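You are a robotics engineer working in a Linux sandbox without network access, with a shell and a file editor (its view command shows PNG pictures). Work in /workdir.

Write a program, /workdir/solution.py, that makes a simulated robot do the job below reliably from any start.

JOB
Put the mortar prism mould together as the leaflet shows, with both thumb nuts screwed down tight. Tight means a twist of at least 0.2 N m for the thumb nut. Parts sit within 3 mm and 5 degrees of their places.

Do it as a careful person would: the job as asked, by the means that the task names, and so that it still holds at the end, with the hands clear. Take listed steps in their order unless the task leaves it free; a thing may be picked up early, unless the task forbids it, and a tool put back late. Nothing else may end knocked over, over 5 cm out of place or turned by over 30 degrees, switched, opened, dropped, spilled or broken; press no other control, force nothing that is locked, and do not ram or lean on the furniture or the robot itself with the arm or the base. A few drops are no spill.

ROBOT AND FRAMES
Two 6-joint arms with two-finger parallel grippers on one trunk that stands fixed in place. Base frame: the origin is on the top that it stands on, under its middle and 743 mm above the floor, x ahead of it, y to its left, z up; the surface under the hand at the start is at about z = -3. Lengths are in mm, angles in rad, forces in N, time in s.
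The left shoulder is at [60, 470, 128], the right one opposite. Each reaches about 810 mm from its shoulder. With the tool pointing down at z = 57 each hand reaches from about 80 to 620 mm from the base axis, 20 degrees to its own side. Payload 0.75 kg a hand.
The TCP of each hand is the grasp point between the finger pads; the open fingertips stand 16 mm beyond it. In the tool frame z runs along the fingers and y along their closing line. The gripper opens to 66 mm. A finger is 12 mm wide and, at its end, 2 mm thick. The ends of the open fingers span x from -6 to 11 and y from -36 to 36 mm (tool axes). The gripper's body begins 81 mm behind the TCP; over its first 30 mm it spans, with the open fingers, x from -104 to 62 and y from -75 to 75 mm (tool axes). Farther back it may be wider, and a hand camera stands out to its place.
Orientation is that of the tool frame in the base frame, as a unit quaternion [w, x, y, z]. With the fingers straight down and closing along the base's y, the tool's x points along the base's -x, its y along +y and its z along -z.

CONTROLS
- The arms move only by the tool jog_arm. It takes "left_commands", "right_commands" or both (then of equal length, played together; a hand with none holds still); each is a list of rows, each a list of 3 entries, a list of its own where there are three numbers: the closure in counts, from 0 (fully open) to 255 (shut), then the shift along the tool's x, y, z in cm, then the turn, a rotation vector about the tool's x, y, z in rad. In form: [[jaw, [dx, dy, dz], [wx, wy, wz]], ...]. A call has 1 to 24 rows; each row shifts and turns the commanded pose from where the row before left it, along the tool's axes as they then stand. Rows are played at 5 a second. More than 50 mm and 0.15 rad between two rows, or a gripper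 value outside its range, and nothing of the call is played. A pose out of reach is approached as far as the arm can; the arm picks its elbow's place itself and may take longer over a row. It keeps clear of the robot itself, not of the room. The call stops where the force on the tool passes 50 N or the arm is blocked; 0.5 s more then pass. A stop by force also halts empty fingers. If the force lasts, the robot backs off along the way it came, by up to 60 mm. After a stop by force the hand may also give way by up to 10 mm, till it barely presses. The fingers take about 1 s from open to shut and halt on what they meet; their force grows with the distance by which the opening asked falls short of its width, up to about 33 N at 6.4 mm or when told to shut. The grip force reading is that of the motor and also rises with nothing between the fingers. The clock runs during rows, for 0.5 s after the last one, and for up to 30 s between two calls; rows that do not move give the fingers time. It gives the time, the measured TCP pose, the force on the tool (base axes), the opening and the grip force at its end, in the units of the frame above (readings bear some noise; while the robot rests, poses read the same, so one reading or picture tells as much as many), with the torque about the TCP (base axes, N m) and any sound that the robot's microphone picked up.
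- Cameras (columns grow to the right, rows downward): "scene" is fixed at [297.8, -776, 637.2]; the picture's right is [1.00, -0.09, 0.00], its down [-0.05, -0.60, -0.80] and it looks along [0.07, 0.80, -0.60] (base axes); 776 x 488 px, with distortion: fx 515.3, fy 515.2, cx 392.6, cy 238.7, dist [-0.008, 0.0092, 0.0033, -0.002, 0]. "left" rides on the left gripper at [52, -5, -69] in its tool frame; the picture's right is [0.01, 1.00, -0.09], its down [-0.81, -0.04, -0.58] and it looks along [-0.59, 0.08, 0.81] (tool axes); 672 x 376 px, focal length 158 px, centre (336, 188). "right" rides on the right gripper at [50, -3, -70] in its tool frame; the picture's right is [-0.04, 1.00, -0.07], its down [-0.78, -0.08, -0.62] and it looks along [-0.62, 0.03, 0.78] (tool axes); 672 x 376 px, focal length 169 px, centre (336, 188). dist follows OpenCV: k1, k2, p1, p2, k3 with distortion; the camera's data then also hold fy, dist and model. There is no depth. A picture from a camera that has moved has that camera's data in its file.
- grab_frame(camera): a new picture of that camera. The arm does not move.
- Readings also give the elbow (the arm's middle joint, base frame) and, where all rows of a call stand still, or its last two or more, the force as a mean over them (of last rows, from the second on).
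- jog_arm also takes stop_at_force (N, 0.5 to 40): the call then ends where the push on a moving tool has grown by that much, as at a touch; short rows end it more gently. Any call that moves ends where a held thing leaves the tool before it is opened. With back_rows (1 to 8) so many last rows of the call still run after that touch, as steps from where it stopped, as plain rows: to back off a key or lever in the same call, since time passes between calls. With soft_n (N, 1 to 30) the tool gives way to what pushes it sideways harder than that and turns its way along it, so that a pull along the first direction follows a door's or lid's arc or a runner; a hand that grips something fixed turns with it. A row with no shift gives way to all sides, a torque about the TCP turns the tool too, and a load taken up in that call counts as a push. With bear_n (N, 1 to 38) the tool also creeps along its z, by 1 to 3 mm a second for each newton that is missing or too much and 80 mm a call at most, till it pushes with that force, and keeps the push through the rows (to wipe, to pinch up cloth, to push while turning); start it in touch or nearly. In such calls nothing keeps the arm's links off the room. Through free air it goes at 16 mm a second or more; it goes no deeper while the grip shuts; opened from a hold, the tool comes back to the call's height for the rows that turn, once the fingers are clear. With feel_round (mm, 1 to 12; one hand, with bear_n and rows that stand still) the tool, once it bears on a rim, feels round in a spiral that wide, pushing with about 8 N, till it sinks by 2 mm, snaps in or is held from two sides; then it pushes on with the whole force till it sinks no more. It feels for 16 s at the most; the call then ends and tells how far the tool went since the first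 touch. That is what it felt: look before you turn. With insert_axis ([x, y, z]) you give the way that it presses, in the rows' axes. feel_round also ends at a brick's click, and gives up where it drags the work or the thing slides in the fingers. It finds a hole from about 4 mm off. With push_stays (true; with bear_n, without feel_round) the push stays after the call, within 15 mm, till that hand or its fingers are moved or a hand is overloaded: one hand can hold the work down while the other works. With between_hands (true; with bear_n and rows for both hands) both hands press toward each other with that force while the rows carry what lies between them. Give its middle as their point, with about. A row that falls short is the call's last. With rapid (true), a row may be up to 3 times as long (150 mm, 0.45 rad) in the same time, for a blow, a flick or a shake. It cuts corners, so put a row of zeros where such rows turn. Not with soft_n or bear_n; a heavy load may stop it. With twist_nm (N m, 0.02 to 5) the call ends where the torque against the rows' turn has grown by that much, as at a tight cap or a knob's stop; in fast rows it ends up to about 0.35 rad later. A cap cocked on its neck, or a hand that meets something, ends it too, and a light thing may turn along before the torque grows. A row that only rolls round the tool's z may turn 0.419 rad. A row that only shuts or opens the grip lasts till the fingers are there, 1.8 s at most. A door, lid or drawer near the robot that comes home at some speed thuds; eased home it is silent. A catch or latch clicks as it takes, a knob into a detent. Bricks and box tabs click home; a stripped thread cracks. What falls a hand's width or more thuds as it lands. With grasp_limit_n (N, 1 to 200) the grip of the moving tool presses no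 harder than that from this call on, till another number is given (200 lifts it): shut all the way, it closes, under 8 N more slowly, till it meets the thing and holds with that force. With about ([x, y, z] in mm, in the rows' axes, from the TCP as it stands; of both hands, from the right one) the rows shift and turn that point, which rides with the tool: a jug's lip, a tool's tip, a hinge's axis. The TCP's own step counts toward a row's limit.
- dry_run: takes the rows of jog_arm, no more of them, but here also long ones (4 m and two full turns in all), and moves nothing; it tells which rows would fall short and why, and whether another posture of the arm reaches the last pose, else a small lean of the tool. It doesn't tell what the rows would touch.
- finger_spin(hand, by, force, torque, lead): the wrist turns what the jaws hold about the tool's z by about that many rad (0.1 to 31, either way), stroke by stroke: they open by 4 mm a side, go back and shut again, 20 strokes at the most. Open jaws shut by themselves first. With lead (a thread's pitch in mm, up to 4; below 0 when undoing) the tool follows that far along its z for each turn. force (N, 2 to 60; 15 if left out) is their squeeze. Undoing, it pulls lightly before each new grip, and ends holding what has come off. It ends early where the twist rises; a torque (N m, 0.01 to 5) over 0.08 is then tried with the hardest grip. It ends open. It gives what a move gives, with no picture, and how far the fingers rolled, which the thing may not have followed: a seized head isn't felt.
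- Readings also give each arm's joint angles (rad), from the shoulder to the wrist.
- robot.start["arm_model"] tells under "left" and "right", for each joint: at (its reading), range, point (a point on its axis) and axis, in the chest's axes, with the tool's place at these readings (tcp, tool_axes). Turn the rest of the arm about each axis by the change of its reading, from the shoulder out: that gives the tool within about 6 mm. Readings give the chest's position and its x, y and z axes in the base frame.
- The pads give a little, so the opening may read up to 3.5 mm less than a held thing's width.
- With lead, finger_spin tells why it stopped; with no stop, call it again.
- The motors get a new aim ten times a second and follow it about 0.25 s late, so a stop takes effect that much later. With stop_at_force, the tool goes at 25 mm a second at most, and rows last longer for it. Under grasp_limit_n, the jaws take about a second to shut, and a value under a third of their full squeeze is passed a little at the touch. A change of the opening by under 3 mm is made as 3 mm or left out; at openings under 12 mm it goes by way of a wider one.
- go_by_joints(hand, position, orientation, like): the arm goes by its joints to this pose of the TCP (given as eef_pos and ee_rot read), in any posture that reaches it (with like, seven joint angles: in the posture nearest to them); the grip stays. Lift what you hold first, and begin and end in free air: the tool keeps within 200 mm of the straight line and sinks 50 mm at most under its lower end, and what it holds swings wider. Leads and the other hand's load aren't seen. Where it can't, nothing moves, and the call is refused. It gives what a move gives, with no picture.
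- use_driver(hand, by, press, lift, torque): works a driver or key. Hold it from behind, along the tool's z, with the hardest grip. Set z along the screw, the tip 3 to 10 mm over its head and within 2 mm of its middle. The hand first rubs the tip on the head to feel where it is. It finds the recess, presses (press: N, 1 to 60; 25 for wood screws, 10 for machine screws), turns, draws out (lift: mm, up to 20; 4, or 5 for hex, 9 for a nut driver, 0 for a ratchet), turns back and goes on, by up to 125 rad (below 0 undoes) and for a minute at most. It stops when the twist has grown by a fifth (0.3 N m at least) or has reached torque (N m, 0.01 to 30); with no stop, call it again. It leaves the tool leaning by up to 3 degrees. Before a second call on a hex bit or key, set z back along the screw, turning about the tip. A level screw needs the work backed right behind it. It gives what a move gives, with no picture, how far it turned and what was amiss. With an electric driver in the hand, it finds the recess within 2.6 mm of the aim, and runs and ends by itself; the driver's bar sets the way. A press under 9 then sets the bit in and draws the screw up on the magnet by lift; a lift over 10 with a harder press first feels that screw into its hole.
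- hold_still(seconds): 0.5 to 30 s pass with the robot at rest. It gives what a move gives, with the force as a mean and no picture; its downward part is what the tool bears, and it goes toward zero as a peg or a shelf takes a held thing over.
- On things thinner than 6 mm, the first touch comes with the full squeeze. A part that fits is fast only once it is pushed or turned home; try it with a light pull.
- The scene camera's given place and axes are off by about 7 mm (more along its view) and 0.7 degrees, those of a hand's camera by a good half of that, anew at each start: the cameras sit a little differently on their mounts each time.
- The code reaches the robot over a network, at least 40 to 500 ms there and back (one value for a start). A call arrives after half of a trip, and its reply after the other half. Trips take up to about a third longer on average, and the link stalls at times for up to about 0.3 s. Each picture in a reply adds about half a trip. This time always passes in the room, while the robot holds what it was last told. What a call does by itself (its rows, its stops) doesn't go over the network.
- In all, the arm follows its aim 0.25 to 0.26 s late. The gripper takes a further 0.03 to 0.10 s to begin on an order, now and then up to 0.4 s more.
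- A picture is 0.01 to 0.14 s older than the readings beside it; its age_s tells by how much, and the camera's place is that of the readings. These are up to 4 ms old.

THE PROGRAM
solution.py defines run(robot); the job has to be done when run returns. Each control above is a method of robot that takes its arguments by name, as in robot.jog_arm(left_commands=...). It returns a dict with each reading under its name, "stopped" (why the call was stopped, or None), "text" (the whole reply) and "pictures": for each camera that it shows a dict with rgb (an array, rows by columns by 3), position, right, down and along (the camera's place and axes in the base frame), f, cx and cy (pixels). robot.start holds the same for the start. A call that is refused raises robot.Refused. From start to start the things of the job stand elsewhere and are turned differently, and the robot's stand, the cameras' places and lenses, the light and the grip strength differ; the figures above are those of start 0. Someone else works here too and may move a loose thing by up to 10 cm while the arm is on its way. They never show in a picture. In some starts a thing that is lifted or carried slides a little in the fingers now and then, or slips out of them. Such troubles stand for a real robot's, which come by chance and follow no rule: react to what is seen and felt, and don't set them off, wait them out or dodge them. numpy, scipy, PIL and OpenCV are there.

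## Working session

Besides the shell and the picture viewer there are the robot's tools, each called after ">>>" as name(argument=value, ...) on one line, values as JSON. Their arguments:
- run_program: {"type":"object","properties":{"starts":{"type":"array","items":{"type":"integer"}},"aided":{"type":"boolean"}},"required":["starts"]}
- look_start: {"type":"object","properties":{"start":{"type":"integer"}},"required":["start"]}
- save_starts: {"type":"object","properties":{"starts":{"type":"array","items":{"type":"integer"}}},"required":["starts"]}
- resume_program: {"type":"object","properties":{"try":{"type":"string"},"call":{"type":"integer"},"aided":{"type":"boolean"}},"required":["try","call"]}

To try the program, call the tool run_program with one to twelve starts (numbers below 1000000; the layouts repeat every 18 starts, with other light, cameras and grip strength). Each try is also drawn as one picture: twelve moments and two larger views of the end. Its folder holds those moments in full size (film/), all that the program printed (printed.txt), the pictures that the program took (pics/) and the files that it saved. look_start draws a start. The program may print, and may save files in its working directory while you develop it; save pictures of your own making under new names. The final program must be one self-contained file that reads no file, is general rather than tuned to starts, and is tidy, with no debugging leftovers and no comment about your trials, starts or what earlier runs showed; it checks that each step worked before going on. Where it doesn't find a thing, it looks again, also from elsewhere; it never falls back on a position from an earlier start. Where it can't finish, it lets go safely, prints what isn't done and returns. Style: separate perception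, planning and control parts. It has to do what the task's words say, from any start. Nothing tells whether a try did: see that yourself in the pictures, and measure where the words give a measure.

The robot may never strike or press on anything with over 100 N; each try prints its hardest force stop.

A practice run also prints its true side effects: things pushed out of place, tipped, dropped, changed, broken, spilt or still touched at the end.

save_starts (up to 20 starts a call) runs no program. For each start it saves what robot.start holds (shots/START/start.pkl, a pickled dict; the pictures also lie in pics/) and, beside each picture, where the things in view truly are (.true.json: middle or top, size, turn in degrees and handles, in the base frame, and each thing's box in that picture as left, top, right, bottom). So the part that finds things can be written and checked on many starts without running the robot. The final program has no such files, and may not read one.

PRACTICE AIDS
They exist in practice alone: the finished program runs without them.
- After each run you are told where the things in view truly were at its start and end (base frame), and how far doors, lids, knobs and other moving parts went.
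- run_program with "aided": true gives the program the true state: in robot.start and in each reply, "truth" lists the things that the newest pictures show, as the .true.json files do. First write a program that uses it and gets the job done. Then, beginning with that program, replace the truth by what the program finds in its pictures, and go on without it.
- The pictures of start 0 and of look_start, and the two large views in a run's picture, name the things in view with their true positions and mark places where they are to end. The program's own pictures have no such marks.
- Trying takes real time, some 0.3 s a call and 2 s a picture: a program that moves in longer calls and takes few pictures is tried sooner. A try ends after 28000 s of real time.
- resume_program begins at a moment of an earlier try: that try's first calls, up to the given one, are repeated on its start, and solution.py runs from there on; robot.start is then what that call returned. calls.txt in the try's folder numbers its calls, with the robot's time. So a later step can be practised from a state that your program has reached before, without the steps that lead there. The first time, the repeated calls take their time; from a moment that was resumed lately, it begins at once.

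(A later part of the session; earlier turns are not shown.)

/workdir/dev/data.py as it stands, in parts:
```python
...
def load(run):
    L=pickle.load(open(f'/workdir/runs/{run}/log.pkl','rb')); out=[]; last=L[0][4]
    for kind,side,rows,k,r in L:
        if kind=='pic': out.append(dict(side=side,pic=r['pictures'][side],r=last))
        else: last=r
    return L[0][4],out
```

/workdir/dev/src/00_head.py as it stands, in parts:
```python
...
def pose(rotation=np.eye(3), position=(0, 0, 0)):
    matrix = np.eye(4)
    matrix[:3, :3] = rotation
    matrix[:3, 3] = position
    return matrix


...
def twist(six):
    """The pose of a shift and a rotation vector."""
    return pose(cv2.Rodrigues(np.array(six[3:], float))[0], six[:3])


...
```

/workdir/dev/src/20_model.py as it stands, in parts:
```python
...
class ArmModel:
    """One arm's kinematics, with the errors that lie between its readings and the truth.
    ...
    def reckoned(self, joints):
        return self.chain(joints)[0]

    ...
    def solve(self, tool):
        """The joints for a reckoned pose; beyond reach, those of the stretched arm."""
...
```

```bash
cd /workdir && cat dev/src/20_model.py dev/src/30_view.py
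```

```text
class Unknown:
    """Numbers that are fitted to the pictures, with what is expected of them beforehand."""

    def __init__(self, spread, expected=0.0):
        self.spread = np.array(spread, float, ndmin=1)
        self.expected = np.zeros(len(self.spread)) + expected
        self.value = self.expected.copy()


def pose_spread(across, height, tilt, yaw):
    return np.array([across, across, height, tilt, tilt, yaw])


class ArmModel:
    """One arm's kinematics, with the errors that lie between its readings and the truth.

    The joints are waist, shoulder, elbow, forearm roll, wrist pitch and wrist roll. Both arms
    count them the same way round, from the arm stretched straight up.
    """

    def __init__(self, start, side):
        data = start["arm_model"][side]
        points = np.array(data["point"]) + start["chest position"]
        self.side = side
        self.shoulder, elbow, wrist = points[[1, 3, 5]]
        tool = pose(Rotation.from_matrix(np.transpose(data["tool_axes"])).as_matrix(), start[side + "_eef_pos"])
        self.lengths = (norm(elbow - self.shoulder), norm(wrist - elbow), norm(tool[:3, 3] - wrist))
        self.limits = np.array(data["range"])[[0, 1, 3, 4, 5, 6]]
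        self.limits[1:3] += (self.solve(tool)[1:3] - np.take(data["at"], [1, 3]))[:, None]
        self.given_mount = inverse(tool) @ camera_pose(start["pictures"][side])
        self.mount_error = Unknown([4, 4, 4, 0.4 * DEG, 0.4 * DEG, 0.4 * DEG])
        self.joint_error = Unknown(np.array([1.5, 1.5, 1.5, 3, 3, 4]) * DEG)
        self.sag = Unknown([0.01, 0.01, 0.01])
        self.stand_error = Unknown([1.5, 1.5, 1.5, 0.2 * DEG, 0.2 * DEG, 0.01 * DEG])
        self.drift = None
        self.forget_drift()

    def forget_drift(self):
        """The drift is the error left at one place and load; it is fitted anew at each."""
        self.drift = Unknown(pose_spread(1.2, 1.5, 0.35 * DEG, 0.35 * DEG))

    def unknowns(self):
        return [self.mount_error, self.joint_error, self.sag, self.stand_error]

    def mount(self):
        return self.given_mount @ twist(self.mount_error.value)

    def chain(self, joints):
        """The tool's pose as the robot reckons it, and each joint's axis and place."""
        rotation, place, axes, places = np.eye(3), self.shoulder, [], []
        upper, fore, hand = self.lengths
        for angle, axis, length in zip(joints, (2, 1, 1, 2, 1, 2), (0, upper, fore, 0, hand, 0)):
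            cos, sin = math.cos(angle), math.sin(angle)
            axes.append(rotation[:, axis])
            places.append(place)
            rotation = rotation @ (((cos, -sin, 0), (sin, cos, 0), (0, 0, 1)) if axis == 2
                                   else ((cos, 0, sin), (0, 1, 0), (-sin, 0, cos)))
            place = place + length * rotation[:, 2]
        return pose(rotation, place), np.array(axes), np.array(places)

    def reckoned(self, joints):
        return self.chain(joints)[0]

    def jacobian(self, joints, point):
        _, axes, places = self.chain(joints)
        return np.vstack([np.cross(axes, point - places).T, axes.T])

    def solve(self, tool):
        """The joints for a reckoned pose; beyond reach, those of the stretched arm."""
        upper, fore, hand = self.lengths
        x, y, z = tool[:3, 3] - hand * tool[:3, 2] - self.shoulder
        elbow = math.acos(max(-1, min(1, (x * x + y * y + z * z - upper ** 2 - fore ** 2) / (2 * upper * fore))))
        shoulder = math.atan2(math.hypot(x, y), z) - math.atan2(fore * math.sin(elbow), upper + fore * math.cos(elbow))
        waist = math.atan2(y, x)
        rest = (turn(z=waist) @ turn(y=shoulder + elbow)).T @ tool
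        return np.array([waist, shoulder, elbow, math.atan2(rest[1, 2], rest[0, 2]),
                         math.atan2(math.hypot(rest[0, 2], rest[1, 2]), rest[2, 2]),
                         math.atan2(rest[2, 1], -rest[2, 0])])

    def bend(self, joints):
        """How far the true joints lie from their readings."""
        _, axes, places = self.chain(joints)
        levers = np.cross(places[5] - places[[1, 2, 4]], -UP) / self.lengths[0]
        bend = self.joint_error.value.copy()
        bend[[1, 2, 4]] += self.sag.value * (levers * axes[[1, 2, 4]]).sum(1)
        return bend

    def tool(self, joints, drift=None):
        """Where the tool truly is at these readings."""
        return (twist(self.stand_error.value) @ self.reckoned(joints + self.bend(joints))
                @ twist((drift or self.drift).value))

    def joints_for(self, tool):
        """The readings at which the tool truly has this pose."""
        true = self.solve(inverse(twist(self.stand_error.value)) @ tool @ inverse(twist(self.drift.value)))
        return true - self.bend(true - self.joint_error.value)

    def leeway(self, joints):
        """How far a posture is from the joints' stops, a stretched elbow and a straight wrist."""
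        return min((joints - self.limits[:, 0]).min(), (self.limits[:, 1] - joints).min(),
                   joints[2] - 0.25, joints[4] - 0.3)


class Part:
    """A thing of the kit. Its pose counts from its parent: the bench, the base, or a hand that holds it."""

    def __init__(self, name, scale, parent, local, spread, shape=None):
        self.name, self.scale, self.shape = name, scale, shape or SHAPES[name]
        self.parent = self.anchor = self.error = None
        self.place(parent, local, spread)

    def place(self, parent, local, spread):
        self.parent, self.anchor, self.error = parent, local, Unknown(spread)

    @property
    def size(self):
        return self.scale.value[0]

    @property
    def held(self):
        return isinstance(self.parent, ArmModel)

    def local(self):
        return self.anchor @ twist(self.error.value)

    def pose(self):
        """In the base frame, or in the tool frame while it is held."""
        return self.local() if self.held else self.parent.pose() @ self.local()

    def matrix(self):
        """Like pose, for points of the unscaled shape."""
        return self.pose() * (self.size, self.size, self.size, 1)

    def unknowns(self):
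        return [self.error, self.scale] + ([] if self.held else self.parent.unknowns())


class Bench:
    def __init__(self):
        self.height = Unknown(6.0, -3.0)

    def pose(self):
        return shift(z=self.height.value[0])

    def unknowns(self):
        return [self.height]


# ======================================================================================
# Perception
# ======================================================================================

GAMMA = 2.2


def camera_pose(picture):
    axes = np.column_stack([picture["right"], picture["down"], picture["along"]])
    return pose(Rotation.from_matrix(axes).as_matrix(), picture["position"])


def edge_field(image, floor, blur):
    """Per pixel, how clearly an edge runs there (0 to 1), as a vector at twice its normal's angle."""
    gx, gy = cv2.Sobel(image, -1, 1, 0) / 8, cv2.Sobel(image, -1, 0, 1) / 8
    xx, yy, xy = (gx * gx).sum(2), (gy * gy).sum(2), (gx * gy).sum(2)
    return cv2.GaussianBlur(np.dstack([xx - yy, 2 * xy]) / (xx + yy + floor)[..., None], (0, 0), blur)


class View:
    """A picture of a hand camera, with the arm's readings at that time."""

    def __init__(self, model, picture, opening):
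        self.model, self.rgb, self.opening = model, picture["rgb"], opening
        self.focal, self.centre = picture["f"], np.array([picture["cx"], picture["cy"]]) - 0.5
        self.joints = model.solve(camera_pose(picture) @ inverse(model.given_mount))
        self.drift = model.drift
        self.wobble = Unknown(pose_spread(0.25, 0.25, 0.1 * DEG, 0.1 * DEG))
        self.light = cv2.GaussianBlur((self.rgb.astype(np.float32) / 255) ** GAMMA, (0, 0), 0.6)
        self.clear = None
        self.mask_fingers()

    def mask_fingers(self):
        """Mark the pixels that show the room rather than the hand."""
        height, width = self.rgb.shape[:2]
        hand = np.zeros((height, width), np.uint8)
        for side in (-1, 1):
            corners = self.project(carry(inverse(self.model.mount()), finger_corners(self.opening, side)))
            knee, heel = corners[0], corners[-1]
            outline = np.vstack([corners, heel + (0, height), (knee[0] + side * width, 2 * height),
                                 knee + (side * width, -0.05 * width)])
            cv2.fillPoly(hand, [outline.round().astype(np.int32)], 1)
        hand[[0, -1]] = hand[:, [0, -1]] = 1
        self.clear = cv2.dilate(hand, np.ones((5, 5), np.uint8)) == 0

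    def unknowns(self):
        return self.model.unknowns() + [self.drift, self.wobble]

    def tool(self):
        return self.model.tool(self.joints, self.drift) @ twist(self.wobble.value)

    def frames(self):
        """The matrices that lead into the camera's frame: from the base frame, and from the tool frame."""
        mount = self.model.mount()
        return inverse(np.array([self.tool() @ mount, mount]))

    def project(self, points):
        return points[..., :2] / np.maximum(points[..., 2:], 1) * self.focal + self.centre

    def lookup(self, image, pixels):
        index = np.clip(np.round(pixels), 0, (image.shape[1] - 1, image.shape[0] - 1)).astype(int)
        return image[index[..., 1], index[..., 0]]

    def visible_edges(self, part, others=()):
        """The part's edge samples in sight: their points, pixels, normals in the picture and trust."""
        frames = self.frames()
        matrix = frames[int(part.held)] @ part.matrix()
        eye = inverse(matrix)[:3, 3]
        samples = part.shape.edges(eye)
        seen = carry(matrix, samples[:, :3])
        pixels = self.project(seen)
        keep = self.lookup(self.clear, pixels) & (seen[:, 2] > 20) & ~part.shape.hides(samples[:, :3], eye, -0.03)
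        for other in others:
            if other is not part and keep.any() and (not other.held or other.parent is self.model):
                back = inverse(frames[int(other.held)] @ other.matrix())
                keep[keep] = ~other.shape.hides(carry(back, 0.98 * seen[keep]), back[:3, 3], 1.0)
        along = self.project(carry(matrix, samples[keep, :3] + 0.1 * samples[keep, 3:6])) - pixels[keep]
        normals = along[:, ::-1] * (1, -1) / (np.linalg.norm(along, axis=1, keepdims=True) + 1e-12)
        return samples[keep, :3], pixels[keep], normals, samples[keep, 6]

    def find_edges(self, pixels, normals, reach):
        """Look for an edge along each normal; gives its offset and how clear it is (0 to 1)."""
        steps = np.arange(-reach - 1, reach + 1.01, 0.5)
        line = pixels[:, None] + steps[:, None] * normals[:, None]
        aside = 0.8 * normals[:, None, ::-1] * (1, -1)
        profile = sum(cv2.remap(self.light, (line + k * aside).astype(np.float32), None, cv2.INTER_CUBIC,
                                borderMode=cv2.BORDER_REPLICATE) for k in (-1, 0, 1)) / 3
        slope = np.linalg.norm(profile[:, 2:] - profile[:, :-2], axis=2)
        before, here, after, steps = slope[:, :-2], slope[:, 1:-1], slope[:, 2:], steps[2:-2]
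        contrast = 255 / GAMMA * here * profile[:, 2:-2].mean(2).clip(0.004) ** (1 / GAMMA - 1)
        contrast *= (here >= before) & (here > after) & self.lookup(self.clear, line[:, 2:-2])
        best = (contrast / (contrast + 15) * np.exp(-0.5 * (steps / (0.6 * reach)) ** 2)).argmax(1)
        before, here, after, contrast = (a[np.arange(len(best)), best] for a in (before, here, after, contrast))
        peak = (0.25 * (before - after) / np.minimum(before - 2 * here + after, -1e-9)).clip(-0.3, 0.3)
        return steps[best] + peak, contrast ** 2 / (contrast ** 2 + 100)


def agreement(views, part, others=(), within=0.8):
    """The share of a part's edges in sight that the pictures show where they should be."""
    found, count = 0.0, 10.0
    for view in views:
        _, pixels, normals, trust = view.visible_edges(part, others)
        if len(pixels):
            offsets, clearness = view.find_edges(pixels, normals, 2.5)
            found += (trust * clearness * (np.abs(offsets) < within)).sum()
            count += trust.sum()
    return found / count


def slopes(function, unknowns, columns):
    """A function's value and its slopes by those of its unknowns that have columns, per unit of spread."""
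    value, used, rates = function(), [], []
    for unknown in dict.fromkeys(unknowns):
        for index, column in enumerate(columns.get(unknown, ())):
            kept = unknown.value[index]
            unknown.value[index] += 1e-3 * unknown.spread[index]
            rates.append((function() - value) / 1e-3)
            unknown.value[index] = kept
            used.append(column)
    return value, used, np.reshape(rates, (len(used),) + value.shape)


def fit(sightings, unknowns, others=(), reaches=(4, 3, 2, 2, 1.5)):
    """Adjust the unknowns till the parts' edges lie on those in the pictures.

    Sightings are pairs of a view and a part; the others may hide them. Each reach is one round
    of looking for edges that many pixels off. Gives the unknowns' covariance.
    """
    ends = np.cumsum([len(unknown.value) for unknown in unknowns])
    columns = {unknown: range(end - len(unknown.value), end) for unknown, end in zip(unknowns, ends)}
    for reach in reaches:
        cameras = {view: slopes(view.frames, view.unknowns(), columns) for view in {s[0] for s in sightings}}
        bodies = {part: slopes(part.matrix, part.unknowns(), columns) for part in {s[1] for s in sightings}}
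        blocks = []
        for view, part in sightings:
            points, pixels, normals, trust = view.visible_edges(part, others)
            if len(points) < 4:
                continue
            offsets, clearness = view.find_edges(pixels, normals, reach)
            (frames, view_columns, frame_rates), (body, part_columns, body_rates) = cameras[view], bodies[part]
            frame = frames[int(part.held)]
            seen = carry(frame @ body, points)
            pull = np.c_[normals, -(normals * seen[:, :2]).sum(1) / seen[:, 2]] * view.focal / seen[:, 2:]
            by_entry = (pull[:, :, None] * np.c_[points, np.ones(len(points))][:, None]).reshape(-1, 12)
            rates = np.concatenate([frame_rates[:, int(part.held)] @ body, frame @ body_rates])
            blocks.append((view_columns + part_columns, by_entry @ rates[:, :3].reshape(-1, 12).T,
                           offsets, trust * clearness / 0.5 ** 2))
        strain = np.concatenate([(u.value - u.expected) / u.spread for u in unknowns])
        step = np.zeros(ends[-1])
        for width in (0.8, 0.4, 0.3, 0.3):
            normal, right = np.eye(ends[-1]), -strain
            for used, rows, offsets, weights in blocks:
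                weights = weights / (1 + ((offsets - rows @ step[used]) / (width * reach)) ** 2) ** 2
                normal[np.ix_(used, used)] += (rows.T * weights) @ rows
                right[used] += rows.T @ (weights * offsets)
            step = np.linalg.solve(normal, right)
        for unknown in unknowns:
            unknown.value += step[columns[unknown]] * unknown.spread
    spread = np.concatenate([unknown.spread for unknown in unknowns])
    return inverse(normal) * np.outer(spread, spread)


def best_shift(view, parts, others, radius):
    """The shift in pixels at which the parts' edges best match the picture's."""
    field = edge_field(cv2.GaussianBlur(view.rgb.astype(np.float32), (0, 0), 0.8), 40, 1.5) * view.clear[..., None]
    _, pixels, normals, trust = map(np.concatenate, zip(*(view.visible_edges(part, others) for part in parts)))
    wanted = np.c_[normals[:, 0] ** 2 - normals[:, 1] ** 2, 2 * normals.prod(1)] * trust[:, None]
    shifts = np.array(list(itertools.product(np.arange(-radius, radius + 1, 2), repeat=2)))
    return shifts[(view.lookup(field, pixels + shifts[:, None]) * wanted).sum((1, 2)).argmax()]


def best_of(unknowns, guesses, improve, judge):
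    """Improve each guess at the first unknown and keep the outcome that is judged best; gives its mark."""
    start, outcomes = [unknown.value.copy() for unknown in unknowns], []
    for guess in guesses:
        for unknown, value in zip(unknowns, [guess] + start[1:]):
            unknown.value = np.array(value, float)
        improve()
        outcomes.append((judge(), [unknown.value for unknown in unknowns]))
    mark, values = max(outcomes, key=lambda outcome: outcome[0])
    for unknown, value in zip(unknowns, values):
        unknown.value = value
    return mark


def fit_mount(model, pictures, opening):
    """Find the camera's place on the hand from its fingers, which stay sharp in a blend of pictures."""
    blend = dict(pictures[0], rgb=np.mean([picture["rgb"] for picture in pictures], 0))
    view = View(model, blend, opening)
    view.clear[3:-3, 3:-3] = True
    fingers = Part("fingers", Unknown(1, 1), model, np.eye(4), np.ones(6), fingers_shape(opening))
    best_of([model.mount_error], [(x, y, 0, 0, 0, 0) for x in (-4, 0, 4) for y in (-4, 0, 4)],
            lambda: fit([(view, fingers)], [model.mount_error], (), (14, 10, 8, 5, 3, 2)),
            lambda: agreement([view], fingers, within=0.4))
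    return view, fingers
```

```bash
cd /workdir && cat dev/src/60_control.py dev/devhooks.py dev/aided.py dev/exp1.py
```

```text
# ======================================================================================
# Control
# ======================================================================================

FULL_OPENING = 66.0


class Dropped(Trouble):
    """The part is no longer between the fingers."""


class Arm:
    """Moves one arm. Its joints stick, so each is aimed beyond its goal by a lead that is learnt."""

    def __init__(self, robot, side):
        self.robot, self.side = robot, side
        self.model = ArmModel(robot.start, side)
        self.reading = robot.start
        self.aim = self.joints()
        self.leads = np.zeros((2, 6))        # for turning a joint down and for turning it up
        self.jaw = 0
        self.load = None

    def joints(self):
        w, x, y, z = self.reading[self.side + "_ee_rot"]
        rotation = Rotation.from_quat([x, y, z, w]).as_matrix()
        return self.model.solve(pose(rotation, self.reading[self.side + "_eef_pos"]))

    def tool(self):
        return self.model.tool(self.joints())

    def opening(self):
        return self.reading[self.side + "_gripper_width"]

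    def picture(self):
        return self.robot.grab_frame(camera=self.side)["pictures"][self.side]

    def look(self):
        return View(self.model, self.picture(), self.opening())

    def play(self, aims, **options):
        """Send the aim through these postures, one row each, or more rows where they lie far apart."""
        rows = []
        for aim in aims:
            for count in itertools.count(1):
                poses = [self.model.reckoned(joints) for joints in np.linspace(self.aim, aim, count + 1)]
                steps = [inverse(a) @ b for a, b in zip(poses, poses[1:])]
                if all(norm(s[:3, 3]) < 45 and norm(rotation_vector(s)) < 0.145 for s in steps):
                    break
            rows += [[self.jaw, (s[:3, 3] / 10).tolist(), rotation_vector(s).tolist()] for s in steps]
            self.aim = np.array(aim)
        for first in range(0, len(rows), 24):
            self.reading = self.robot.jog_arm(**{self.side + "_commands": rows[first:first + 24]}, **options)
            if self.reading["stopped"]:
                self.aim = self.joints()
                break
        if self.load and self.opening() < 2.5:
            raise Dropped(f"the {self.load.name} slipped out of the {self.side} hand")
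        if self.reading["stopped"] and not options:
            raise Trouble(f"the {self.side} arm was stopped: {self.reading['stopped']}")

    def set_opening(self, opening, rows=1):
        self.jaw = round(255 * (1 - min(opening, FULL_OPENING) / FULL_OPENING))
        self.play([self.aim] * rows)

    def follow(self, path, learn=True):
        """Take the joints through these postures. The slack of each joint is taken up before it has to turn."""
        start = self.joints()
        lead, aims, way = self.aim - start, [], np.zeros(6)
        for before, after in zip([start] + list(path), path):
            turning = np.abs(after - before) > 5e-4
            way = np.where(turning, np.sign(after - before), way)
            lead = np.where(turning, np.where(way > 0, self.leads[1], self.leads[0]), lead)
            if not aims:
                aims.append(before + lead)
            aims.append(after + lead)
        self.play(aims)
        if learn:
            end = self.joints()
            for joint in np.nonzero(way)[0]:
                stuck = way[joint] * (end[joint] - start[joint]) < 5e-4 and len(path) == 1
                self.leads[int(way[joint] > 0), joint] = self.aim[joint] - end[joint] + stuck * way[joint] * 1e-3

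    def swing(self, joints, pace=40.0):
        """Go to a posture by the joints' shortest way, at about that many mm a row."""
        start = self.joints()
        count = math.ceil(norm((joints - start) * (550, 450, 350, 250, 250, 290)) / pace)
        share = (1 - np.cos(np.linspace(0, math.pi, count + 3)[1:])) / 2
        self.follow(start + share[:, None] * (joints - start))

    def slide(self, goal, pace=15.0, learn=True):
        """Take the tool to a pose along a straight line, at about that many mm a row."""
        start = self.tool()
        gap = difference(goal, start)
        count = math.ceil(max(norm(gap[:3]), 200 * norm(gap[3:]), 1) / pace)
        path = [self.model.joints_for(between(start, goal, (k + 1) / count)) for k in range(count)]
        if min(self.model.leeway(joints) for joints in path) < -0.15:
            raise Trouble(f"the {self.side} arm can't reach there")
        self.follow(path, learn)

    def settle(self, goal, across=0.4, height=1.5, angle=0.4 * DEG, point=(0, 0, 0), tries=14):
        """Nudge the joints till a point of the tool lies as it does at the goal. Tells whether it got there."""
        allowed = pose_spread(across, height, 1.5 * angle, angle)
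        for _ in range(tries):
            joints, now = self.joints(), self.tool() @ shift(*point)
            miss = difference(goal @ shift(*point), now) / allowed
            if np.abs(miss).max() < 1:
                return True
            self.follow([joints + fewest_joints(self.model.jacobian(joints, now[:3, 3]) / allowed[:, None], miss)])
        return False


def fewest_joints(effect, miss):
    """A step of the joints that makes up for the miss, leaving alone those that hardly help."""
    bother = np.array([0.15, 0.4, 0.3, 0.25, 0.1, 0.1])
    options = []
    for used in itertools.product((0, 1), repeat=6):
        columns = effect * used
        step = np.linalg.solve(columns.T @ columns + 300 * np.eye(6), columns.T @ miss)
        options.append((norm(miss - columns @ step) ** 2 + bother @ used, step))
    return min(options[1:], key=lambda option: option[0])[1]


# ---- development only ----
import pickle, time, builtins
np.set_printoptions(suppress=True, linewidth=200, precision=2)
_out = open('out.txt', 'w')
def say(*a):
    builtins.print(*a, file=_out, flush=True)
def fmt(six):
    return '[' + ' '.join('%.1f' % v for v in six[:3]) + ' | ' + ' '.join('%.2f' % (v / DEG) for v in six[3:]) + ']'
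def six(T): return np.r_[T[:3, 3], rotation_vector(T)]
def draw(view, parts, name=None, z=2):
    im = cv2.resize(np.ascontiguousarray(view.rgb[:, :, ::-1]).astype(np.uint8), None, fx=z, fy=z, interpolation=cv2.INTER_CUBIC)
    for part in parts:
        if part.held and part.parent is not view.model: continue
        _, px, n, tr = view.visible_edges(part, parts)
        if not len(px): continue
        o, c = view.find_edges(px, n, 2.5)
        for u, ok in zip(px, (abs(o) < .8) & (c > .3)):
            cv2.circle(im, tuple((((u + .5) * z - .5) * 16).round().astype(int)), 12, (0, 255, 0) if ok else (0, 0, 255), -1, cv2.LINE_AA, 4)
    if name: cv2.imwrite(name + '.jpg', im, [cv2.IMWRITE_JPEG_QUALITY, 90])
    return im
class Spy:
    def __init__(s, robot): s._r = robot; s.start = robot.start; s.Refused = robot.Refused; s.n = 0; s.log = []; s.last = robot.start
    def __getattr__(s, name):
        def call(**k):
            r = getattr(s._r, name)(**k); s.n += 1; s.last = r; s.log.append((name, k, r))
            extra = [l for l in r['text'].split('\n') if not l.startswith(('left_', 'right_', 'chest', 't:', 'taken', 'right joints', 'left joints', 'truth'))]
            if r['stopped'] or extra: say('   #%d' % s.n, name, r['stopped'], extra)
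            return r
        return call
    def dump(s): pickle.dump((s.start, s.log), open('log.pkl', 'wb'))
def down(yaw=0.0): return turn(z=yaw) @ turn(y=math.pi)
FLAT = pose_spread(20, 0.1, 0.05 * DEG, 10 * DEG)
def view_pose(model, target, height, yaw):
    """tool pose whose camera looks at the target"""
    target = np.array(target, float); out = unit((target - model.shoulder) * (1, 1, 0))
    for back in range(0, 400, 10):
        eye = target + height * UP - back * out
        R = turn(*(np.cross(out, UP) * math.atan2(back, height) * .7)) @ down(heading(out) + yaw)
        T = shift(*eye) @ R @ shift(*-model.mount()[:3, 3])
        if model.leeway(model.joints_for(T)) > .15: return T
class Aided:
    def __init__(s, robot, sides):
        s.robot = robot; s.arms = {k: Arm(robot, k) for k in ('left', 'right')}; s.bench = Bench(); s.scale = Unknown(.06, 1); s.parts = []
        T = robot.start['truth']; s.s0 = [t for t in T if t['name'] == 'mould base'][0]['size'][0] / 280; s.scale.value[0] = s.s0
        for t in T:
            P = shift(*t['centre'][:2]) @ turn(z=t['yaw'] * DEG)
            if t['name'] == 'mould base': s.base = Part('base', s.scale, s.bench, P @ shift(z=12 * s.s0), FLAT); s.parts.append(s.base); s.z0 = t['foot_top_z'][0]
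            if t['name'] == 'end plate': s.parts.append(Part('end plate', s.scale, s.bench, P @ shift(8.6 * s.s0), FLAT))
            if t['name'] == 'mould divider': s.parts.append(Part('divider', s.scale, s.bench, P @ shift(z=9 * s.s0), pose_spread(20, 1, .3 * DEG, .1)))
        for k, a in s.arms.items(): s.park(a)
        s.sight = []; s.un = [s.scale, s.bench.height] + [p.error for p in s.parts]
        for k in sides:
            a = s.arms[k]; m = a.model; pics = []
            spots = [(s.base, h, y) for h, y in ((300, 0), (260, -1.6), (180, -.8), (180, .8), (260, 1.6))]
            mine = [p for p in s.parts if p.name == ('divider' if k == 'left' else 'end plate')]
            spots += [(mine[0], 200, 1.2), (mine[0], 180, -.4), (mine[-1], 200, -1.5), (mine[-1], 180, 0.2)]
            for p, h, y in spots:
                a.swing(m.joints_for(view_pose(m, p.pose()[:3, 3], h, y))); pics.append(a.picture())
            s.sight.append(fit_mount(m, pics, a.opening())); say(k, 'mount', fmt(m.mount_error.value), agreement([s.sight[-1][0]], s.sight[-1][1]))
            views = []
            for pic in pics:
                m.forget_drift(); v = View(m, pic, a.opening()); v.drift.spread *= .4; views.append(v)
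                if len(views) == 1:
                    gs = []
                    for r in (-6, -3, 0, 3, 6):
                        m.joint_error.value[:] = 0; m.joint_error.value[5] = r * DEG
                        d = best_shift(v, s.parts, s.parts, 24) / v.focal * .8
                        w = inverse(v.frames()[0])[:3, :3] @ (d[1], -d[0], 0)
                        g = m.joint_error.value.copy(); g[3:] += np.linalg.solve(m.chain(v.joints)[1][3:].T, w); gs.append(g)
                    best_of([m.joint_error], gs, lambda: fit([(v, p) for p in s.parts], [m.joint_error], s.parts, (8, 6, 4, 3, 2)), lambda: sum(agreement([v], p, s.parts) for p in s.parts))
                fit([(v, p) for v in views for p in s.parts], [m.joint_error], s.parts, (6, 4, 3))
            s.sight += [(v, p) for v in views for p in s.parts]; s.un += m.unknowns() + [v.drift for v in views]; m.forget_drift()
            C = fit(s.sight, s.un, s.parts)
            say(k, 'scale', s.scale.value[0], s.s0, C[0, 0] ** .5, 'z', s.bench.height.value, s.z0, 'joint', m.joint_error.value / DEG, 'sag', m.sag.value * 1e3, fmt(m.stand_error.value), fmt(m.mount_error.value))
            for v in views: say('   drift', fmt(v.drift.value), np.array([agreement([v], p, s.parts) for p in s.parts]))
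            s.park(a)
    def park(s, a): a.swing(a.model.solve(shift(300, 430 * (1 if a.side == 'left' else -1), 230) @ down()))
    def truth(s, name):
        r = s.robot.grab_frame(camera='scene')
        return [(t['centre'], t['yaw'], t['tilt']) for t in r['truth'] if t['name'] == name]
def run(robot):
    robot = Spy(robot)
    try: main(robot)
    finally: robot.dump()
def main(robot):
    W = Aided(robot, ['right']); a = W.arms['right']; m = a.model; s = W.scale.value[0]
    for n, plate in enumerate(p for p in W.parts if p.name == 'end plate'):
        seat_l = turn(z=n * math.pi) @ shift(STUD_X * s); seat = W.base.pose() @ seat_l
        opts = []
        for flip in (-1, 1):
            for tilt in (10, 0, 20, -10, 30, -20):
                G = shift(-25.6 * s, 0, 34 * s) @ down(flip * math.pi / 2) @ turn(y=tilt * DEG) @ shift(-3)
                if min(m.leeway(m.joints_for(shift(z=z) @ P @ G)) for P in (plate.pose(), seat) for z in (0, 80)) > .1: opts.append((abs(tilt - 10), flip, tilt, G))
        if not opts: continue
        _, flip, tilt, G = min(opts, key=lambda o: o[:2]); say('grasp', flip, tilt)
        m.forget_drift(); a.set_opening(50)
        for i in range(2):
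            a.swing(m.joints_for(shift(z=80) @ plate.pose() @ G)); a.slide(shift(z=40) @ plate.pose() @ G); v = a.look()
            t = min((t for t in robot.last['truth'] if t['name'] == 'end plate'), key=lambda t: norm(t['centre'] - plate.pose()[:3, 3]))
            P = shift(*t['centre'][:2]) @ turn(z=t['yaw'] * DEG) @ shift(8.6 * s)
            if norm(difference(P, plate.local())[:2]) < 5: break
            say('moved', fmt(difference(P, plate.local()))); plate.place(W.bench, P, FLAT)
        before = plate.pose(); fit([(v, plate)], [plate.error, m.drift, v.wobble], W.parts); say('pre', fmt(difference(plate.pose(), before)), fmt(m.drift.value), agreement([v], plate, W.parts))
        a.slide(plate.pose() @ G); c = robot.n; say(a.settle(plate.pose() @ G, .7, 1.5), robot.n - c)
        v = a.look(); draw(v, W.parts, f'p{n}_0'); say(W.truth('end plate'))
        a.set_opening(0); say('closed', a.opening(), a.reading['right_finger_force'], fmt(difference(plate.pose() @ G, a.tool())))
        plate.place(m, inverse(G), [.5, 3, 3, 4 * DEG, 1 * DEG, 1 * DEG]); a.load = plate
        goal = shift(z=80) @ a.tool(); a.slide(goal); say('lift', fmt(difference(goal, a.tool())), a.reading['right_ft_force'], a.opening())
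        v = a.look(); fit([(v, plate)], [plate.error], W.parts, (8, 6, 4, 3, 2, 1.5)); say('inhand', fmt(plate.error.value), agreement([v], plate, W.parts)); draw(v, W.parts, f'p{n}_1')
        m.forget_drift(); a.swing(m.joints_for(shift(z=70) @ seat @ G), 30); views = []
        for i, z in enumerate((70, 45, 26, 23, 23)):
            goal = shift(z=z) @ seat @ inverse(plate.pose())
            if i < 3: a.slide(goal)
            c = robot.n; ok = a.settle(goal, point=plate.pose()[:3, 3]) if i > 1 else None; c = robot.n - c
            v = a.look(); views.append(v); fit([(v, plate)], [plate.error], W.parts); fit([(v, W.base) for v in views], [m.drift] + [v.wobble for v in views], W.parts)
            say(z, ok, c, 'inhand', fmt(plate.error.value), 'drift', fmt(m.drift.value), fmt(v.wobble.value), '%.2f' % agreement([v], W.base, W.parts), 'rel', fmt(six(inverse(seat) @ v.tool() @ plate.pose()))); draw(v, W.parts, f'p{n}_{2+i}')
        say('leads', a.leads * 1e3)
        for z in (19, 15, 11, 7, 3, -1, -4):
            a.slide(shift(z=z) @ seat @ inverse(plate.pose()), 2, False); say(z, fmt(six(inverse(seat) @ a.tool() @ plate.pose())), a.reading['right_ft_force'])
        a.set_opening(25); say(fmt(six(inverse(seat) @ a.tool() @ plate.pose()))); a.load = None; plate.place(W.base, seat_l, pose_spread(2, 2, .03, .03))
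        a.slide(shift(z=50) @ a.tool()); a.set_opening(66); m.forget_drift(); v = a.look(); fit([(v, plate), (v, W.base)], [plate.error, m.drift], W.parts); say('seated', fmt(plate.error.value), fmt(m.drift.value), W.truth('end plate')); draw(v, W.parts, f'p{n}_9')
        a.slide(shift(z=40) @ a.tool())
```

```bash
cd /workdir && cat runs/008_start9/out.txt; echo ------; cat runs/008_start13/out.txt; ls runs/008_start9
```

```text
right mount [-0.2 3.4 -3.0 | 0.09 -0.33 0.29] 0.9085655495768687
right scale 1.0700483019156273 1.075 0.002025155770672773 z [-4.34] -6.0 joint [-1.16  0.23 -0.31  3.45  1.27  1.51] sag [-1.34  4.31  0.55] [0.1 -0.1 0.1 | 0.12 0.07 -0.00] [-0.3 3.1 -2.8 | -0.11 -0.23 0.30]
   drift [-0.3 0.2 0.1 | -0.05 -0.00 0.03] [0.73 0.   0.   0.79 0.82 0.85 0.86]
   drift [-0.8 0.1 -0.2 | -0.03 -0.04 -0.01] [0.78 0.89 0.66 0.   0.   0.   0.  ]
   drift [-0.9 -0.5 -0.3 | -0.03 0.01 0.06] [0.75 0.77 0.02 0.   0.35 0.43 0.42]
   drift [-0.3 0.2 -0.2 | -0.12 0.07 0.03] [0.77 0.   0.   0.89 0.88 0.88 0.87]
   drift [-0.7 0.5 0.1 | -0.11 -0.04 -0.01] [0.85 0.84 0.08 0.61 0.71 0.8  0.83]
   drift [-0.3 0.9 -0.1 | 0.02 -0.01 -0.00] [0.85 0.85 0.   0.86 0.86 0.88 0.89]
   drift [-0.2 -0.1 -0.1 | 0.08 -0.05 -0.05] [0.86 0.9  0.51 0.   0.   0.   0.1 ]
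   drift [-0.7 -0.4 0.6 | 0.02 0.06 -0.01] [0.   0.   0.68 0.   0.   0.   0.  ]
   drift [-0.6 0.7 0.0 | 0.07 -0.04 -0.04] [0.85 0.83 0.63 0.   0.   0.   0.  ]
grasp -1 10
pre [0.1 0.5 0.1 | -0.07 -0.04 -0.18] [-0.0 -0.0 -0.1 | 0.35 0.02 0.06] 0.8565857961481399
True 7
[([261.0, -304.0, 16.0], 97.0, 0), ([268.0, -402.0, 16.0], -86.0, 0)]
closed 11.8 33.0 [0.9 -0.1 0.0 | -0.12 -0.19 0.26]
lift [2.1 1.9 3.6 | 0.76 -0.71 0.33] [0.7, -2.3, -13.0] 11.8
inhand [0.1 -1.1 -0.7 | -0.51 -0.26 0.34] 0.8859896295411246
70 None 0 inhand [0.1 -1.1 -0.6 | -0.47 -0.28 0.34] drift [-0.4 0.1 0.9 | -0.03 -0.07 0.03] [-0.0 0.0 0.0 | -0.00 -0.01 0.00] 0.79 rel [-4.1 1.0 60.9 | 0.42 1.71 -0.13]
45 None 0 inhand [0.0 -1.1 -0.6 | -0.41 -0.24 0.30] drift [-0.4 0.0 0.6 | -0.07 -0.15 -0.09] [-0.1 0.0 0.0 | 0.01 -0.02 -0.00] 0.79 rel [0.2 -1.0 37.1 | 0.37 0.43 -0.99]
26 True 1 inhand [0.1 -1.1 -0.6 | -0.41 -0.37 0.27] drift [-0.4 -0.0 0.5 | -0.08 -0.18 -0.10] [-0.1 -0.0 -0.0 | 0.00 -0.02 -0.00] 0.80 rel [-0.6 -0.7 26.0 | -0.44 -0.37 0.25]
23 True 2 inhand [0.1 -1.1 -0.6 | -0.41 -0.41 0.23] drift [-0.4 0.0 0.6 | -0.07 -0.18 -0.10] [0.0 0.1 -0.0 | -0.00 0.01 0.01] 0.76 rel [-0.3 0.1 23.8 | -0.15 -0.27 -0.08]
23 True 0 inhand [0.1 -1.1 -0.6 | -0.41 -0.40 0.22] drift [-0.4 0.1 0.6 | -0.06 -0.18 -0.10] [0.0 0.0 0.0 | -0.00 0.01 0.01] 0.76 rel [-0.3 0.1 23.7 | -0.15 -0.25 -0.08]
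leads [[ -3.26 -39.16  -0.83   6.82  -3.43  -6.94]
 [  6.65  -7.89  -2.44  10.05  -9.52   7.61]]
19 [1.4 -0.5 21.2 | -0.18 -0.50 -0.09] [-1.4, -1.3, -4.7]
15 [2.3 -0.7 20.1 | -0.29 -0.69 0.46] [3.7, 5.8, 2.4]
11 [4.2 -1.5 20.1 | -0.15 -1.32 -0.08] [0.8, 1.5, 4.5]
7 [5.7 -2.2 20.2 | -0.23 -1.97 -0.52] [5.8, 8.7, 10.5]
3 [7.4 -2.4 20.1 | -0.32 -2.50 -0.01] [-0.9, -1.6, 7.0]
-1 [8.4 -2.6 20.7 | -0.42 -2.80 -0.40] [-1.2, -3.0, 9.3]
-4 [8.7 -2.6 20.7 | -0.65 -2.90 -0.54] [1.1, 0.1, 10.9]
[1.6 -2.4 6.0 | -0.52 -0.84 -0.41]
seated [-0.0 -0.0 -3.5 | 0.04 0.85 -1.48] [-0.7 -0.3 0.0 | -0.20 -0.05 0.05] [([322.0, -22.0, 33.0], 82.0, 90), ([268.0, -402.0, 16.0], -86.0, 0)]
grasp -1 10
pre [0.2 0.9 -0.1 | 0.03 -0.01 -0.11] [0.0 0.0 0.1 | 0.45 0.31 0.08] 0.8934970172263854
True 6
[([322.0, -22.0, 33.0], 82.0, 90), ([268.0, -402.0, 16.0], -86.0, 0)]
closed 11.8 33.1 [-0.2 -0.4 -1.1 | -0.12 0.16 -0.56]
lift [6.3 2.0 5.9 | 0.48 -1.28 0.33] [0.7, 0.0, -14.3] 11.8
inhand [0.4 -0.5 -1.3 | -0.56 -1.09 -0.24] 0.8079861296859144
70 None 0 inhand [0.3 -0.2 -1.1 | -0.32 -0.81 -0.26] drift [-0.3 0.7 -0.2 | -0.19 -0.01 0.01] [-0.0 0.0 -0.0 | -0.02 -0.00 0.00] 0.72 rel [6.4 -2.8 63.5 | -0.22 -1.72 0.08]
45 None 0 inhand [0.4 -0.3 -1.1 | -0.37 -1.03 -0.26] drift [-0.3 0.7 0.2 | -0.25 0.05 0.05] [0.1 0.0 -0.0 | -0.01 0.03 0.02] 0.64 rel [0.6 -0.3 43.9 | -0.10 -0.21 -0.72]
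26 False 14 inhand [0.4 -0.2 -1.2 | -0.38 -0.97 -0.22] drift [-0.2 0.8 0.1 | -0.21 -0.00 0.03] [-0.0 -0.0 -0.0 | 0.01 -0.01 -0.02] 0.44 rel [-0.8 1.5 27.7 | -0.06 0.52 -0.20]
23 False 14 inhand [0.3 -0.2 -1.2 | -0.42 -0.98 -0.23] drift [-0.7 0.6 -0.3 | -0.35 0.24 0.12] [0.0 0.1 -0.0 | -0.02 0.00 0.00] 0.52 rel [0.3 -0.4 22.8 | 0.35 -0.39 -0.06]
23 True 1 inhand [0.3 -0.2 -1.2 | -0.41 -1.00 -0.25] drift [-1.1 -0.0 -0.5 | -0.55 0.40 0.22] [0.0 -0.1 0.0 | 0.00 0.02 0.04] 0.56 rel [-0.4 -0.5 22.9 | 0.27 -0.34 -0.24]
leads [[ -6.13 -18.29 -20.38 -10.4   -8.83  -3.12]
 [  9.08   3.48  -7.54  -1.45   2.88   1.59]]
19 [-3.7 2.4 21.4 | 0.40 0.69 -0.05] [1.3, 6.6, 5.0]
15 [-5.5 4.0 20.9 | 0.87 1.15 0.18] [0.7, 6.2, 8.4]
11 [-7.5 5.2 20.0 | 1.07 1.86 -0.02] [-0.6, 1.6, 10.6]
7 [-8.8 5.8 19.7 | 1.28 2.34 -0.34] [-0.9, 1.1, 11.6]
3 [-11.7 7.4 17.2 | 1.63 3.10 0.36] [-0.3, 3.0, 15.8]
-1 [-12.2 8.0 15.8 | 2.29 2.22 1.30] [1.1, 2.7, 16.0]
-4 [-15.1 8.9 14.4 | 2.35 3.42 0.68] [0.3, 2.2, 16.9]
[-10.1 4.0 2.6 | 1.18 1.97 0.29]
seated [0.3 0.0 -2.2 | 0.43 -0.46 0.12] [-0.4 0.6 -0.8 | -0.04 0.01 -0.06] [([322.0, -22.0, 33.0], -39.0, 90), ([309.0, -179.0, 33.0], -66.0, 90)]
------
right mount [-2.0 -1.4 -2.5 | -0.07 -0.11 0.22] 0.9001998701056496
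right scale 1.0329268196739183 1.0392857142857144 0.001773328788427962 z [1.61] -2.0 joint [ 0.18 -0.16 -0.02  0.53 -1.28 -4.58] sag [1.29 1.27 0.79] [-0.1 -0.0 -0.3 | -0.15 -0.01 -0.00] [-2.3 -1.6 -2.4 | -0.16 0.07 0.24]
   drift [-0.2 0.1 -0.3 | -0.00 0.06 0.05] [0.64 0.   0.   0.83 0.86 0.88 0.81]
   drift [-0.5 -0.2 0.0 | -0.04 -0.03 -0.11] [0.59 0.73 0.45 0.   0.   0.   0.  ]
   drift [-0.9 -0.0 0.3 | -0.05 -0.05 0.02] [0.74 0.   0.72 0.   0.   0.   0.  ]
   drift [-0.2 -0.0 0.4 | -0.07 -0.13 -0.03] [0.61 0.   0.   0.85 0.86 0.82 0.78]
   drift [-0.7 0.5 -0.2 | -0.06 0.12 0.03] [0.7  0.52 0.   0.78 0.81 0.83 0.82]
   drift [-0.2 0.6 -0.1 | -0.09 -0.05 0.06] [0.74 0.9  0.   0.7  0.84 0.83 0.88]
   drift [-0.5 -0.4 -0.0 | -0.04 0.04 -0.04] [0.76 0.87 0.72 0.   0.   0.   0.  ]
   drift [0.3 -0.2 -0.1 | 0.01 0.01 0.02] [0.   0.   0.31 0.   0.   0.   0.  ]
   drift [-0.1 0.1 -0.0 | 0.17 -0.01 -0.02] [0.61 0.57 0.81 0.   0.   0.   0.  ]
grasp -1 10
pre [1.4 1.7 0.1 | 0.06 -0.04 0.04] [0.0 0.0 -0.2 | 0.43 0.24 0.08] 0.8895640607279632
True 5
[([246.0, -352.0, 19.0], -73.0, 0), ([372.0, -435.0, 19.0], 105.0, 0)]
closed 11.2 33.3 [-0.6 -0.5 -0.3 | -0.29 0.31 0.00]
lift [1.9 1.5 3.6 | 0.36 -0.57 0.12] [0.0, -0.1, -11.4] 11.2
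inhand [0.5 -0.9 -0.3 | -0.70 -1.31 0.01] 0.7629255085760963
70 None 0 inhand [0.4 -0.8 -0.3 | -0.53 -1.00 0.04] drift [0.5 -0.6 0.0 | -0.22 -0.17 -0.19] [0.0 -0.0 0.0 | -0.02 -0.01 -0.02] 0.77 rel [-1.0 0.4 70.4 | 0.18 0.06 0.23]
45 None 0 inhand [0.4 -0.8 -0.3 | -0.52 -1.01 0.05] drift [-0.1 -0.5 0.1 | -0.21 -0.13 -0.13] [-0.3 0.1 0.0 | -0.01 -0.05 0.04] 0.70 rel [-3.7 -2.9 40.5 | -0.21 1.35 -0.49]
26 True 10 inhand [0.4 -0.8 -0.3 | -0.54 -0.98 0.02] drift [-0.4 -0.4 0.3 | -0.18 -0.09 -0.09] [-0.2 -0.1 0.1 | -0.00 -0.02 0.01] 0.66 rel [0.1 0.3 25.2 | 0.08 0.22 -0.02]
23 True 1 inhand [0.4 -0.8 -0.3 | -0.54 -0.98 0.02] drift [-0.5 -0.5 0.3 | -0.19 -0.07 -0.06] [-0.1 -0.0 -0.0 | 0.01 -0.01 0.02] 0.65 rel [0.0 -0.6 23.6 | -0.10 0.22 -0.11]
23 False 14 inhand [0.3 -0.8 -0.3 | -0.52 -0.85 -0.00] drift [-0.5 -0.5 0.3 | -0.20 -0.07 -0.05] [-0.1 0.1 -0.0 | -0.01 -0.02 0.00] 0.62 rel [1.0 -0.5 23.9 | 0.01 0.02 -0.03]
leads [[ -5.18 -49.64   2.53   3.72 -12.14  -8.06]
 [  7.08 -21.17  18.83   4.34  -3.94   2.22]]
19 [1.1 -0.7 18.9 | -0.29 -0.16 -0.01] [15.7, 20.1, -5.9]
15 [1.0 -0.5 18.9 | 0.03 -0.42 0.08] [0.6, 2.4, -0.6]
11 [1.0 -0.3 15.3 | 0.16 -0.31 0.19] [0.5, 0.4, -0.5]
7 [1.1 -0.3 12.5 | 0.03 -0.41 0.07] [0.0, 0.1, -1.2]
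3 [0.9 -0.4 7.5 | 0.16 -0.16 -0.27] [5.6, 7.0, 3.2]
-1 [0.7 -0.2 7.4 | -0.09 -0.52 0.05] [7.0, 8.7, 8.3]
-4 [0.6 -0.2 7.3 | -0.21 -0.64 0.15] [6.4, 7.4, 9.1]
[1.7 -1.0 6.6 | -0.45 -0.86 0.13]
seated [0.3 -0.5 0.7 | -0.09 -0.45 -0.10] [-0.9 -0.1 0.5 | -0.09 -0.08 0.05] [([357.0, -12.0, 34.0], 90.0, 0), ([372.0, -435.0, 19.0], 105.0, 0)]
grasp -1 10
pre [0.1 0.1 0.0 | -0.00 -0.01 0.04] [-0.0 -0.0 0.3 | 0.27 0.04 0.04] 0.8518053835389197
True 3
[([357.0, -12.0, 34.0], 90.0, 0), ([372.0, -435.0, 19.0], 105.0, 0)]
closed 11.2 33.2 [0.7 -0.2 -1.5 | 0.31 0.21 -0.27]
lift [13.8 0.7 13.7 | 0.08 -2.89 -0.54] [0.7, -0.5, -12.9] 11.2
inhand [0.2 -0.8 -1.7 | -0.55 -0.50 -0.02] 0.7967220523974279
70 None 0 inhand [0.1 -0.7 -1.6 | -0.40 -0.36 0.01] drift [0.0 0.8 -0.3 | -0.21 0.03 -0.17] [0.0 0.0 -0.0 | -0.02 0.00 -0.01] 0.45 rel [4.2 -0.0 68.6 | 0.42 -0.62 0.34]
45 None 0 inhand [0.2 -0.6 -1.4 | -0.31 -0.35 -0.03] drift [0.2 0.6 0.1 | -0.20 0.01 -0.21] [0.1 -0.1 0.0 | 0.04 0.01 -0.02] 0.48 rel [0.2 1.0 45.1 | 0.31 0.06 -1.03]
26 True 1 inhand [0.2 -0.5 -1.4 | -0.31 -0.40 -0.05] drift [0.1 0.3 0.2 | -0.31 0.08 -0.22] [-0.1 -0.0 0.1 | -0.01 -0.01 -0.04] 0.43 rel [-0.6 -0.2 26.1 | 0.04 0.20 -0.02]
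23 True 9 inhand [0.2 -0.6 -1.4 | -0.32 -0.39 -0.05] drift [-0.2 0.3 0.2 | -0.34 0.16 -0.20] [-0.1 0.0 -0.0 | -0.02 -0.02 -0.01] 0.43 rel [-0.3 -0.5 23.5 | -0.08 0.05 0.14]
23 True 6 inhand [0.1 -0.5 -1.4 | -0.29 -0.36 -0.04] drift [-0.3 0.2 0.1 | -0.32 0.17 -0.20] [-0.0 -0.0 -0.0 | 0.01 -0.01 0.01] 0.46 rel [-0.6 -0.6 23.3 | 0.01 0.26 0.07]
leads [[ -9.48 -26.1  -15.55  -9.91   0.09  -8.69]
 [  6.9   -3.24   1.21  -4.71   4.75  -6.14]]
19 [-0.8 0.0 20.3 | 0.16 0.25 0.44] [-0.5, -2.1, -4.1]
15 [0.2 0.7 15.6 | 0.14 -0.23 0.63] [0.3, -2.3, -4.8]
11 [-0.7 0.6 13.1 | 0.15 -0.11 0.64] [2.0, 0.6, -2.4]
7 [-1.2 0.7 9.0 | 0.16 -0.01 0.75] [1.4, 1.9, -2.1]
3 [-0.7 0.8 5.4 | 0.28 0.22 0.65] [2.1, 1.1, -1.5]
-1 [-0.7 0.8 2.0 | 0.28 0.11 0.64] [-1.7, -2.4, 1.0]
-4 [-1.0 1.7 1.7 | 0.63 0.21 0.64] [-0.8, -0.1, 6.5]
[-1.9 2.2 1.5 | 0.75 0.44 0.55]
seated [-0.0 0.3 0.5 | -0.19 -0.29 0.04] [-1.0 1.6 0.9 | 0.19 0.24 0.24] [([357.0, -12.0, 34.0], 90.0, 0), ([357.0, -225.0, 34.0], -90.0, 0)]
calls.txt
film
film.png
log.pkl
out.txt
p0_0.jpg
p0_1.jpg
p0_2.jpg
p0_3.jpg
p0_4.jpg
p0_5.jpg
p0_6.jpg
p0_9.jpg
p1_0.jpg
p1_1.jpg
p1_2.jpg
p1_3.jpg
p1_4.jpg
p1_5.jpg
p1_6.jpg
p1_9.jpg
pics
printed.txt
solution.py
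```

View /workdir/start0/pics/000_scene.png

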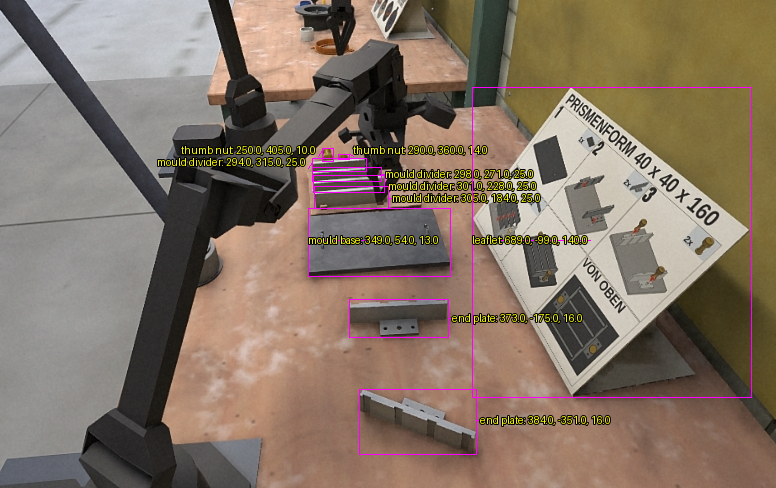

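```bash
cd /workdir && cat > dev/lib.py <<'EOF'
import glob, pickle, sys, os
_src = ''.join(open(f).read() for f in sorted(glob.glob('/workdir/dev/src/*.py')))
exec(compile(_src, '/tmp/_lib.py', 'exec')); open('/tmp/_lib.py', 'w').write(_src)
np.set_printoptions(suppress=True, linewidth=220, precision=1)
EOF
cat > dev/jl.py <<'EOF'
from lib import *
start, log = pickle.load(open(sys.argv[1] + '/log.pkl', 'rb'))
side = sys.argv[4] if len(sys.argv) > 4 else 'right'
m = ArmModel(start, side)
def J(r):
    w, x, y, z = r[side + '_ee_rot']; return m.solve(pose(Rotation.from_quat([x, y, z, w]).as_matrix(), r[side + '_eef_pos']))
q = J(start); A = m.reckoned(q); a = q
for i, (name, k, r) in enumerate(log):
    if name == 'jog_arm' and side + '_commands' in k:
        for row in k[side + '_commands']: A = A @ twist(np.r_[np.array(row[1]) * 10, row[2]])
    a2, q2 = m.solve(A), J(r)
    if int(sys.argv[2]) <= i + 1 <= int(sys.argv[3]):
        f = lambda v: ' '.join('%6.1f' % x for x in v * 1e3)
        print('%3d %s %2d t%.1f' % (i + 1, name[:4], len(k.get(side + '_commands', [])), r['t']), '| da', f(a2 - a), '| dq', f(q2 - q), '| lead', f(a2 - q2))
    a, q = a2, q2
EOF
cd dev && python3 jl.py ../runs/008_start9 20 140
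```

```text
Traceback (most recent call last):
  File "/workdir/dev/jl.py", line 11, in <module>
    a2, q2 = m.solve(A), J(r)
                         ~^^^
  File "/workdir/dev/jl.py", line 6, in J
    w, x, y, z = r[side + '_ee_rot']; return m.solve(pose(Rotation.from_quat([x, y, z, w]).as_matrix(), r[side + '_eef_pos']))
                 ~^^^^^^^^^^^^^^^^^^
KeyError: 'right_ee_rot'
```

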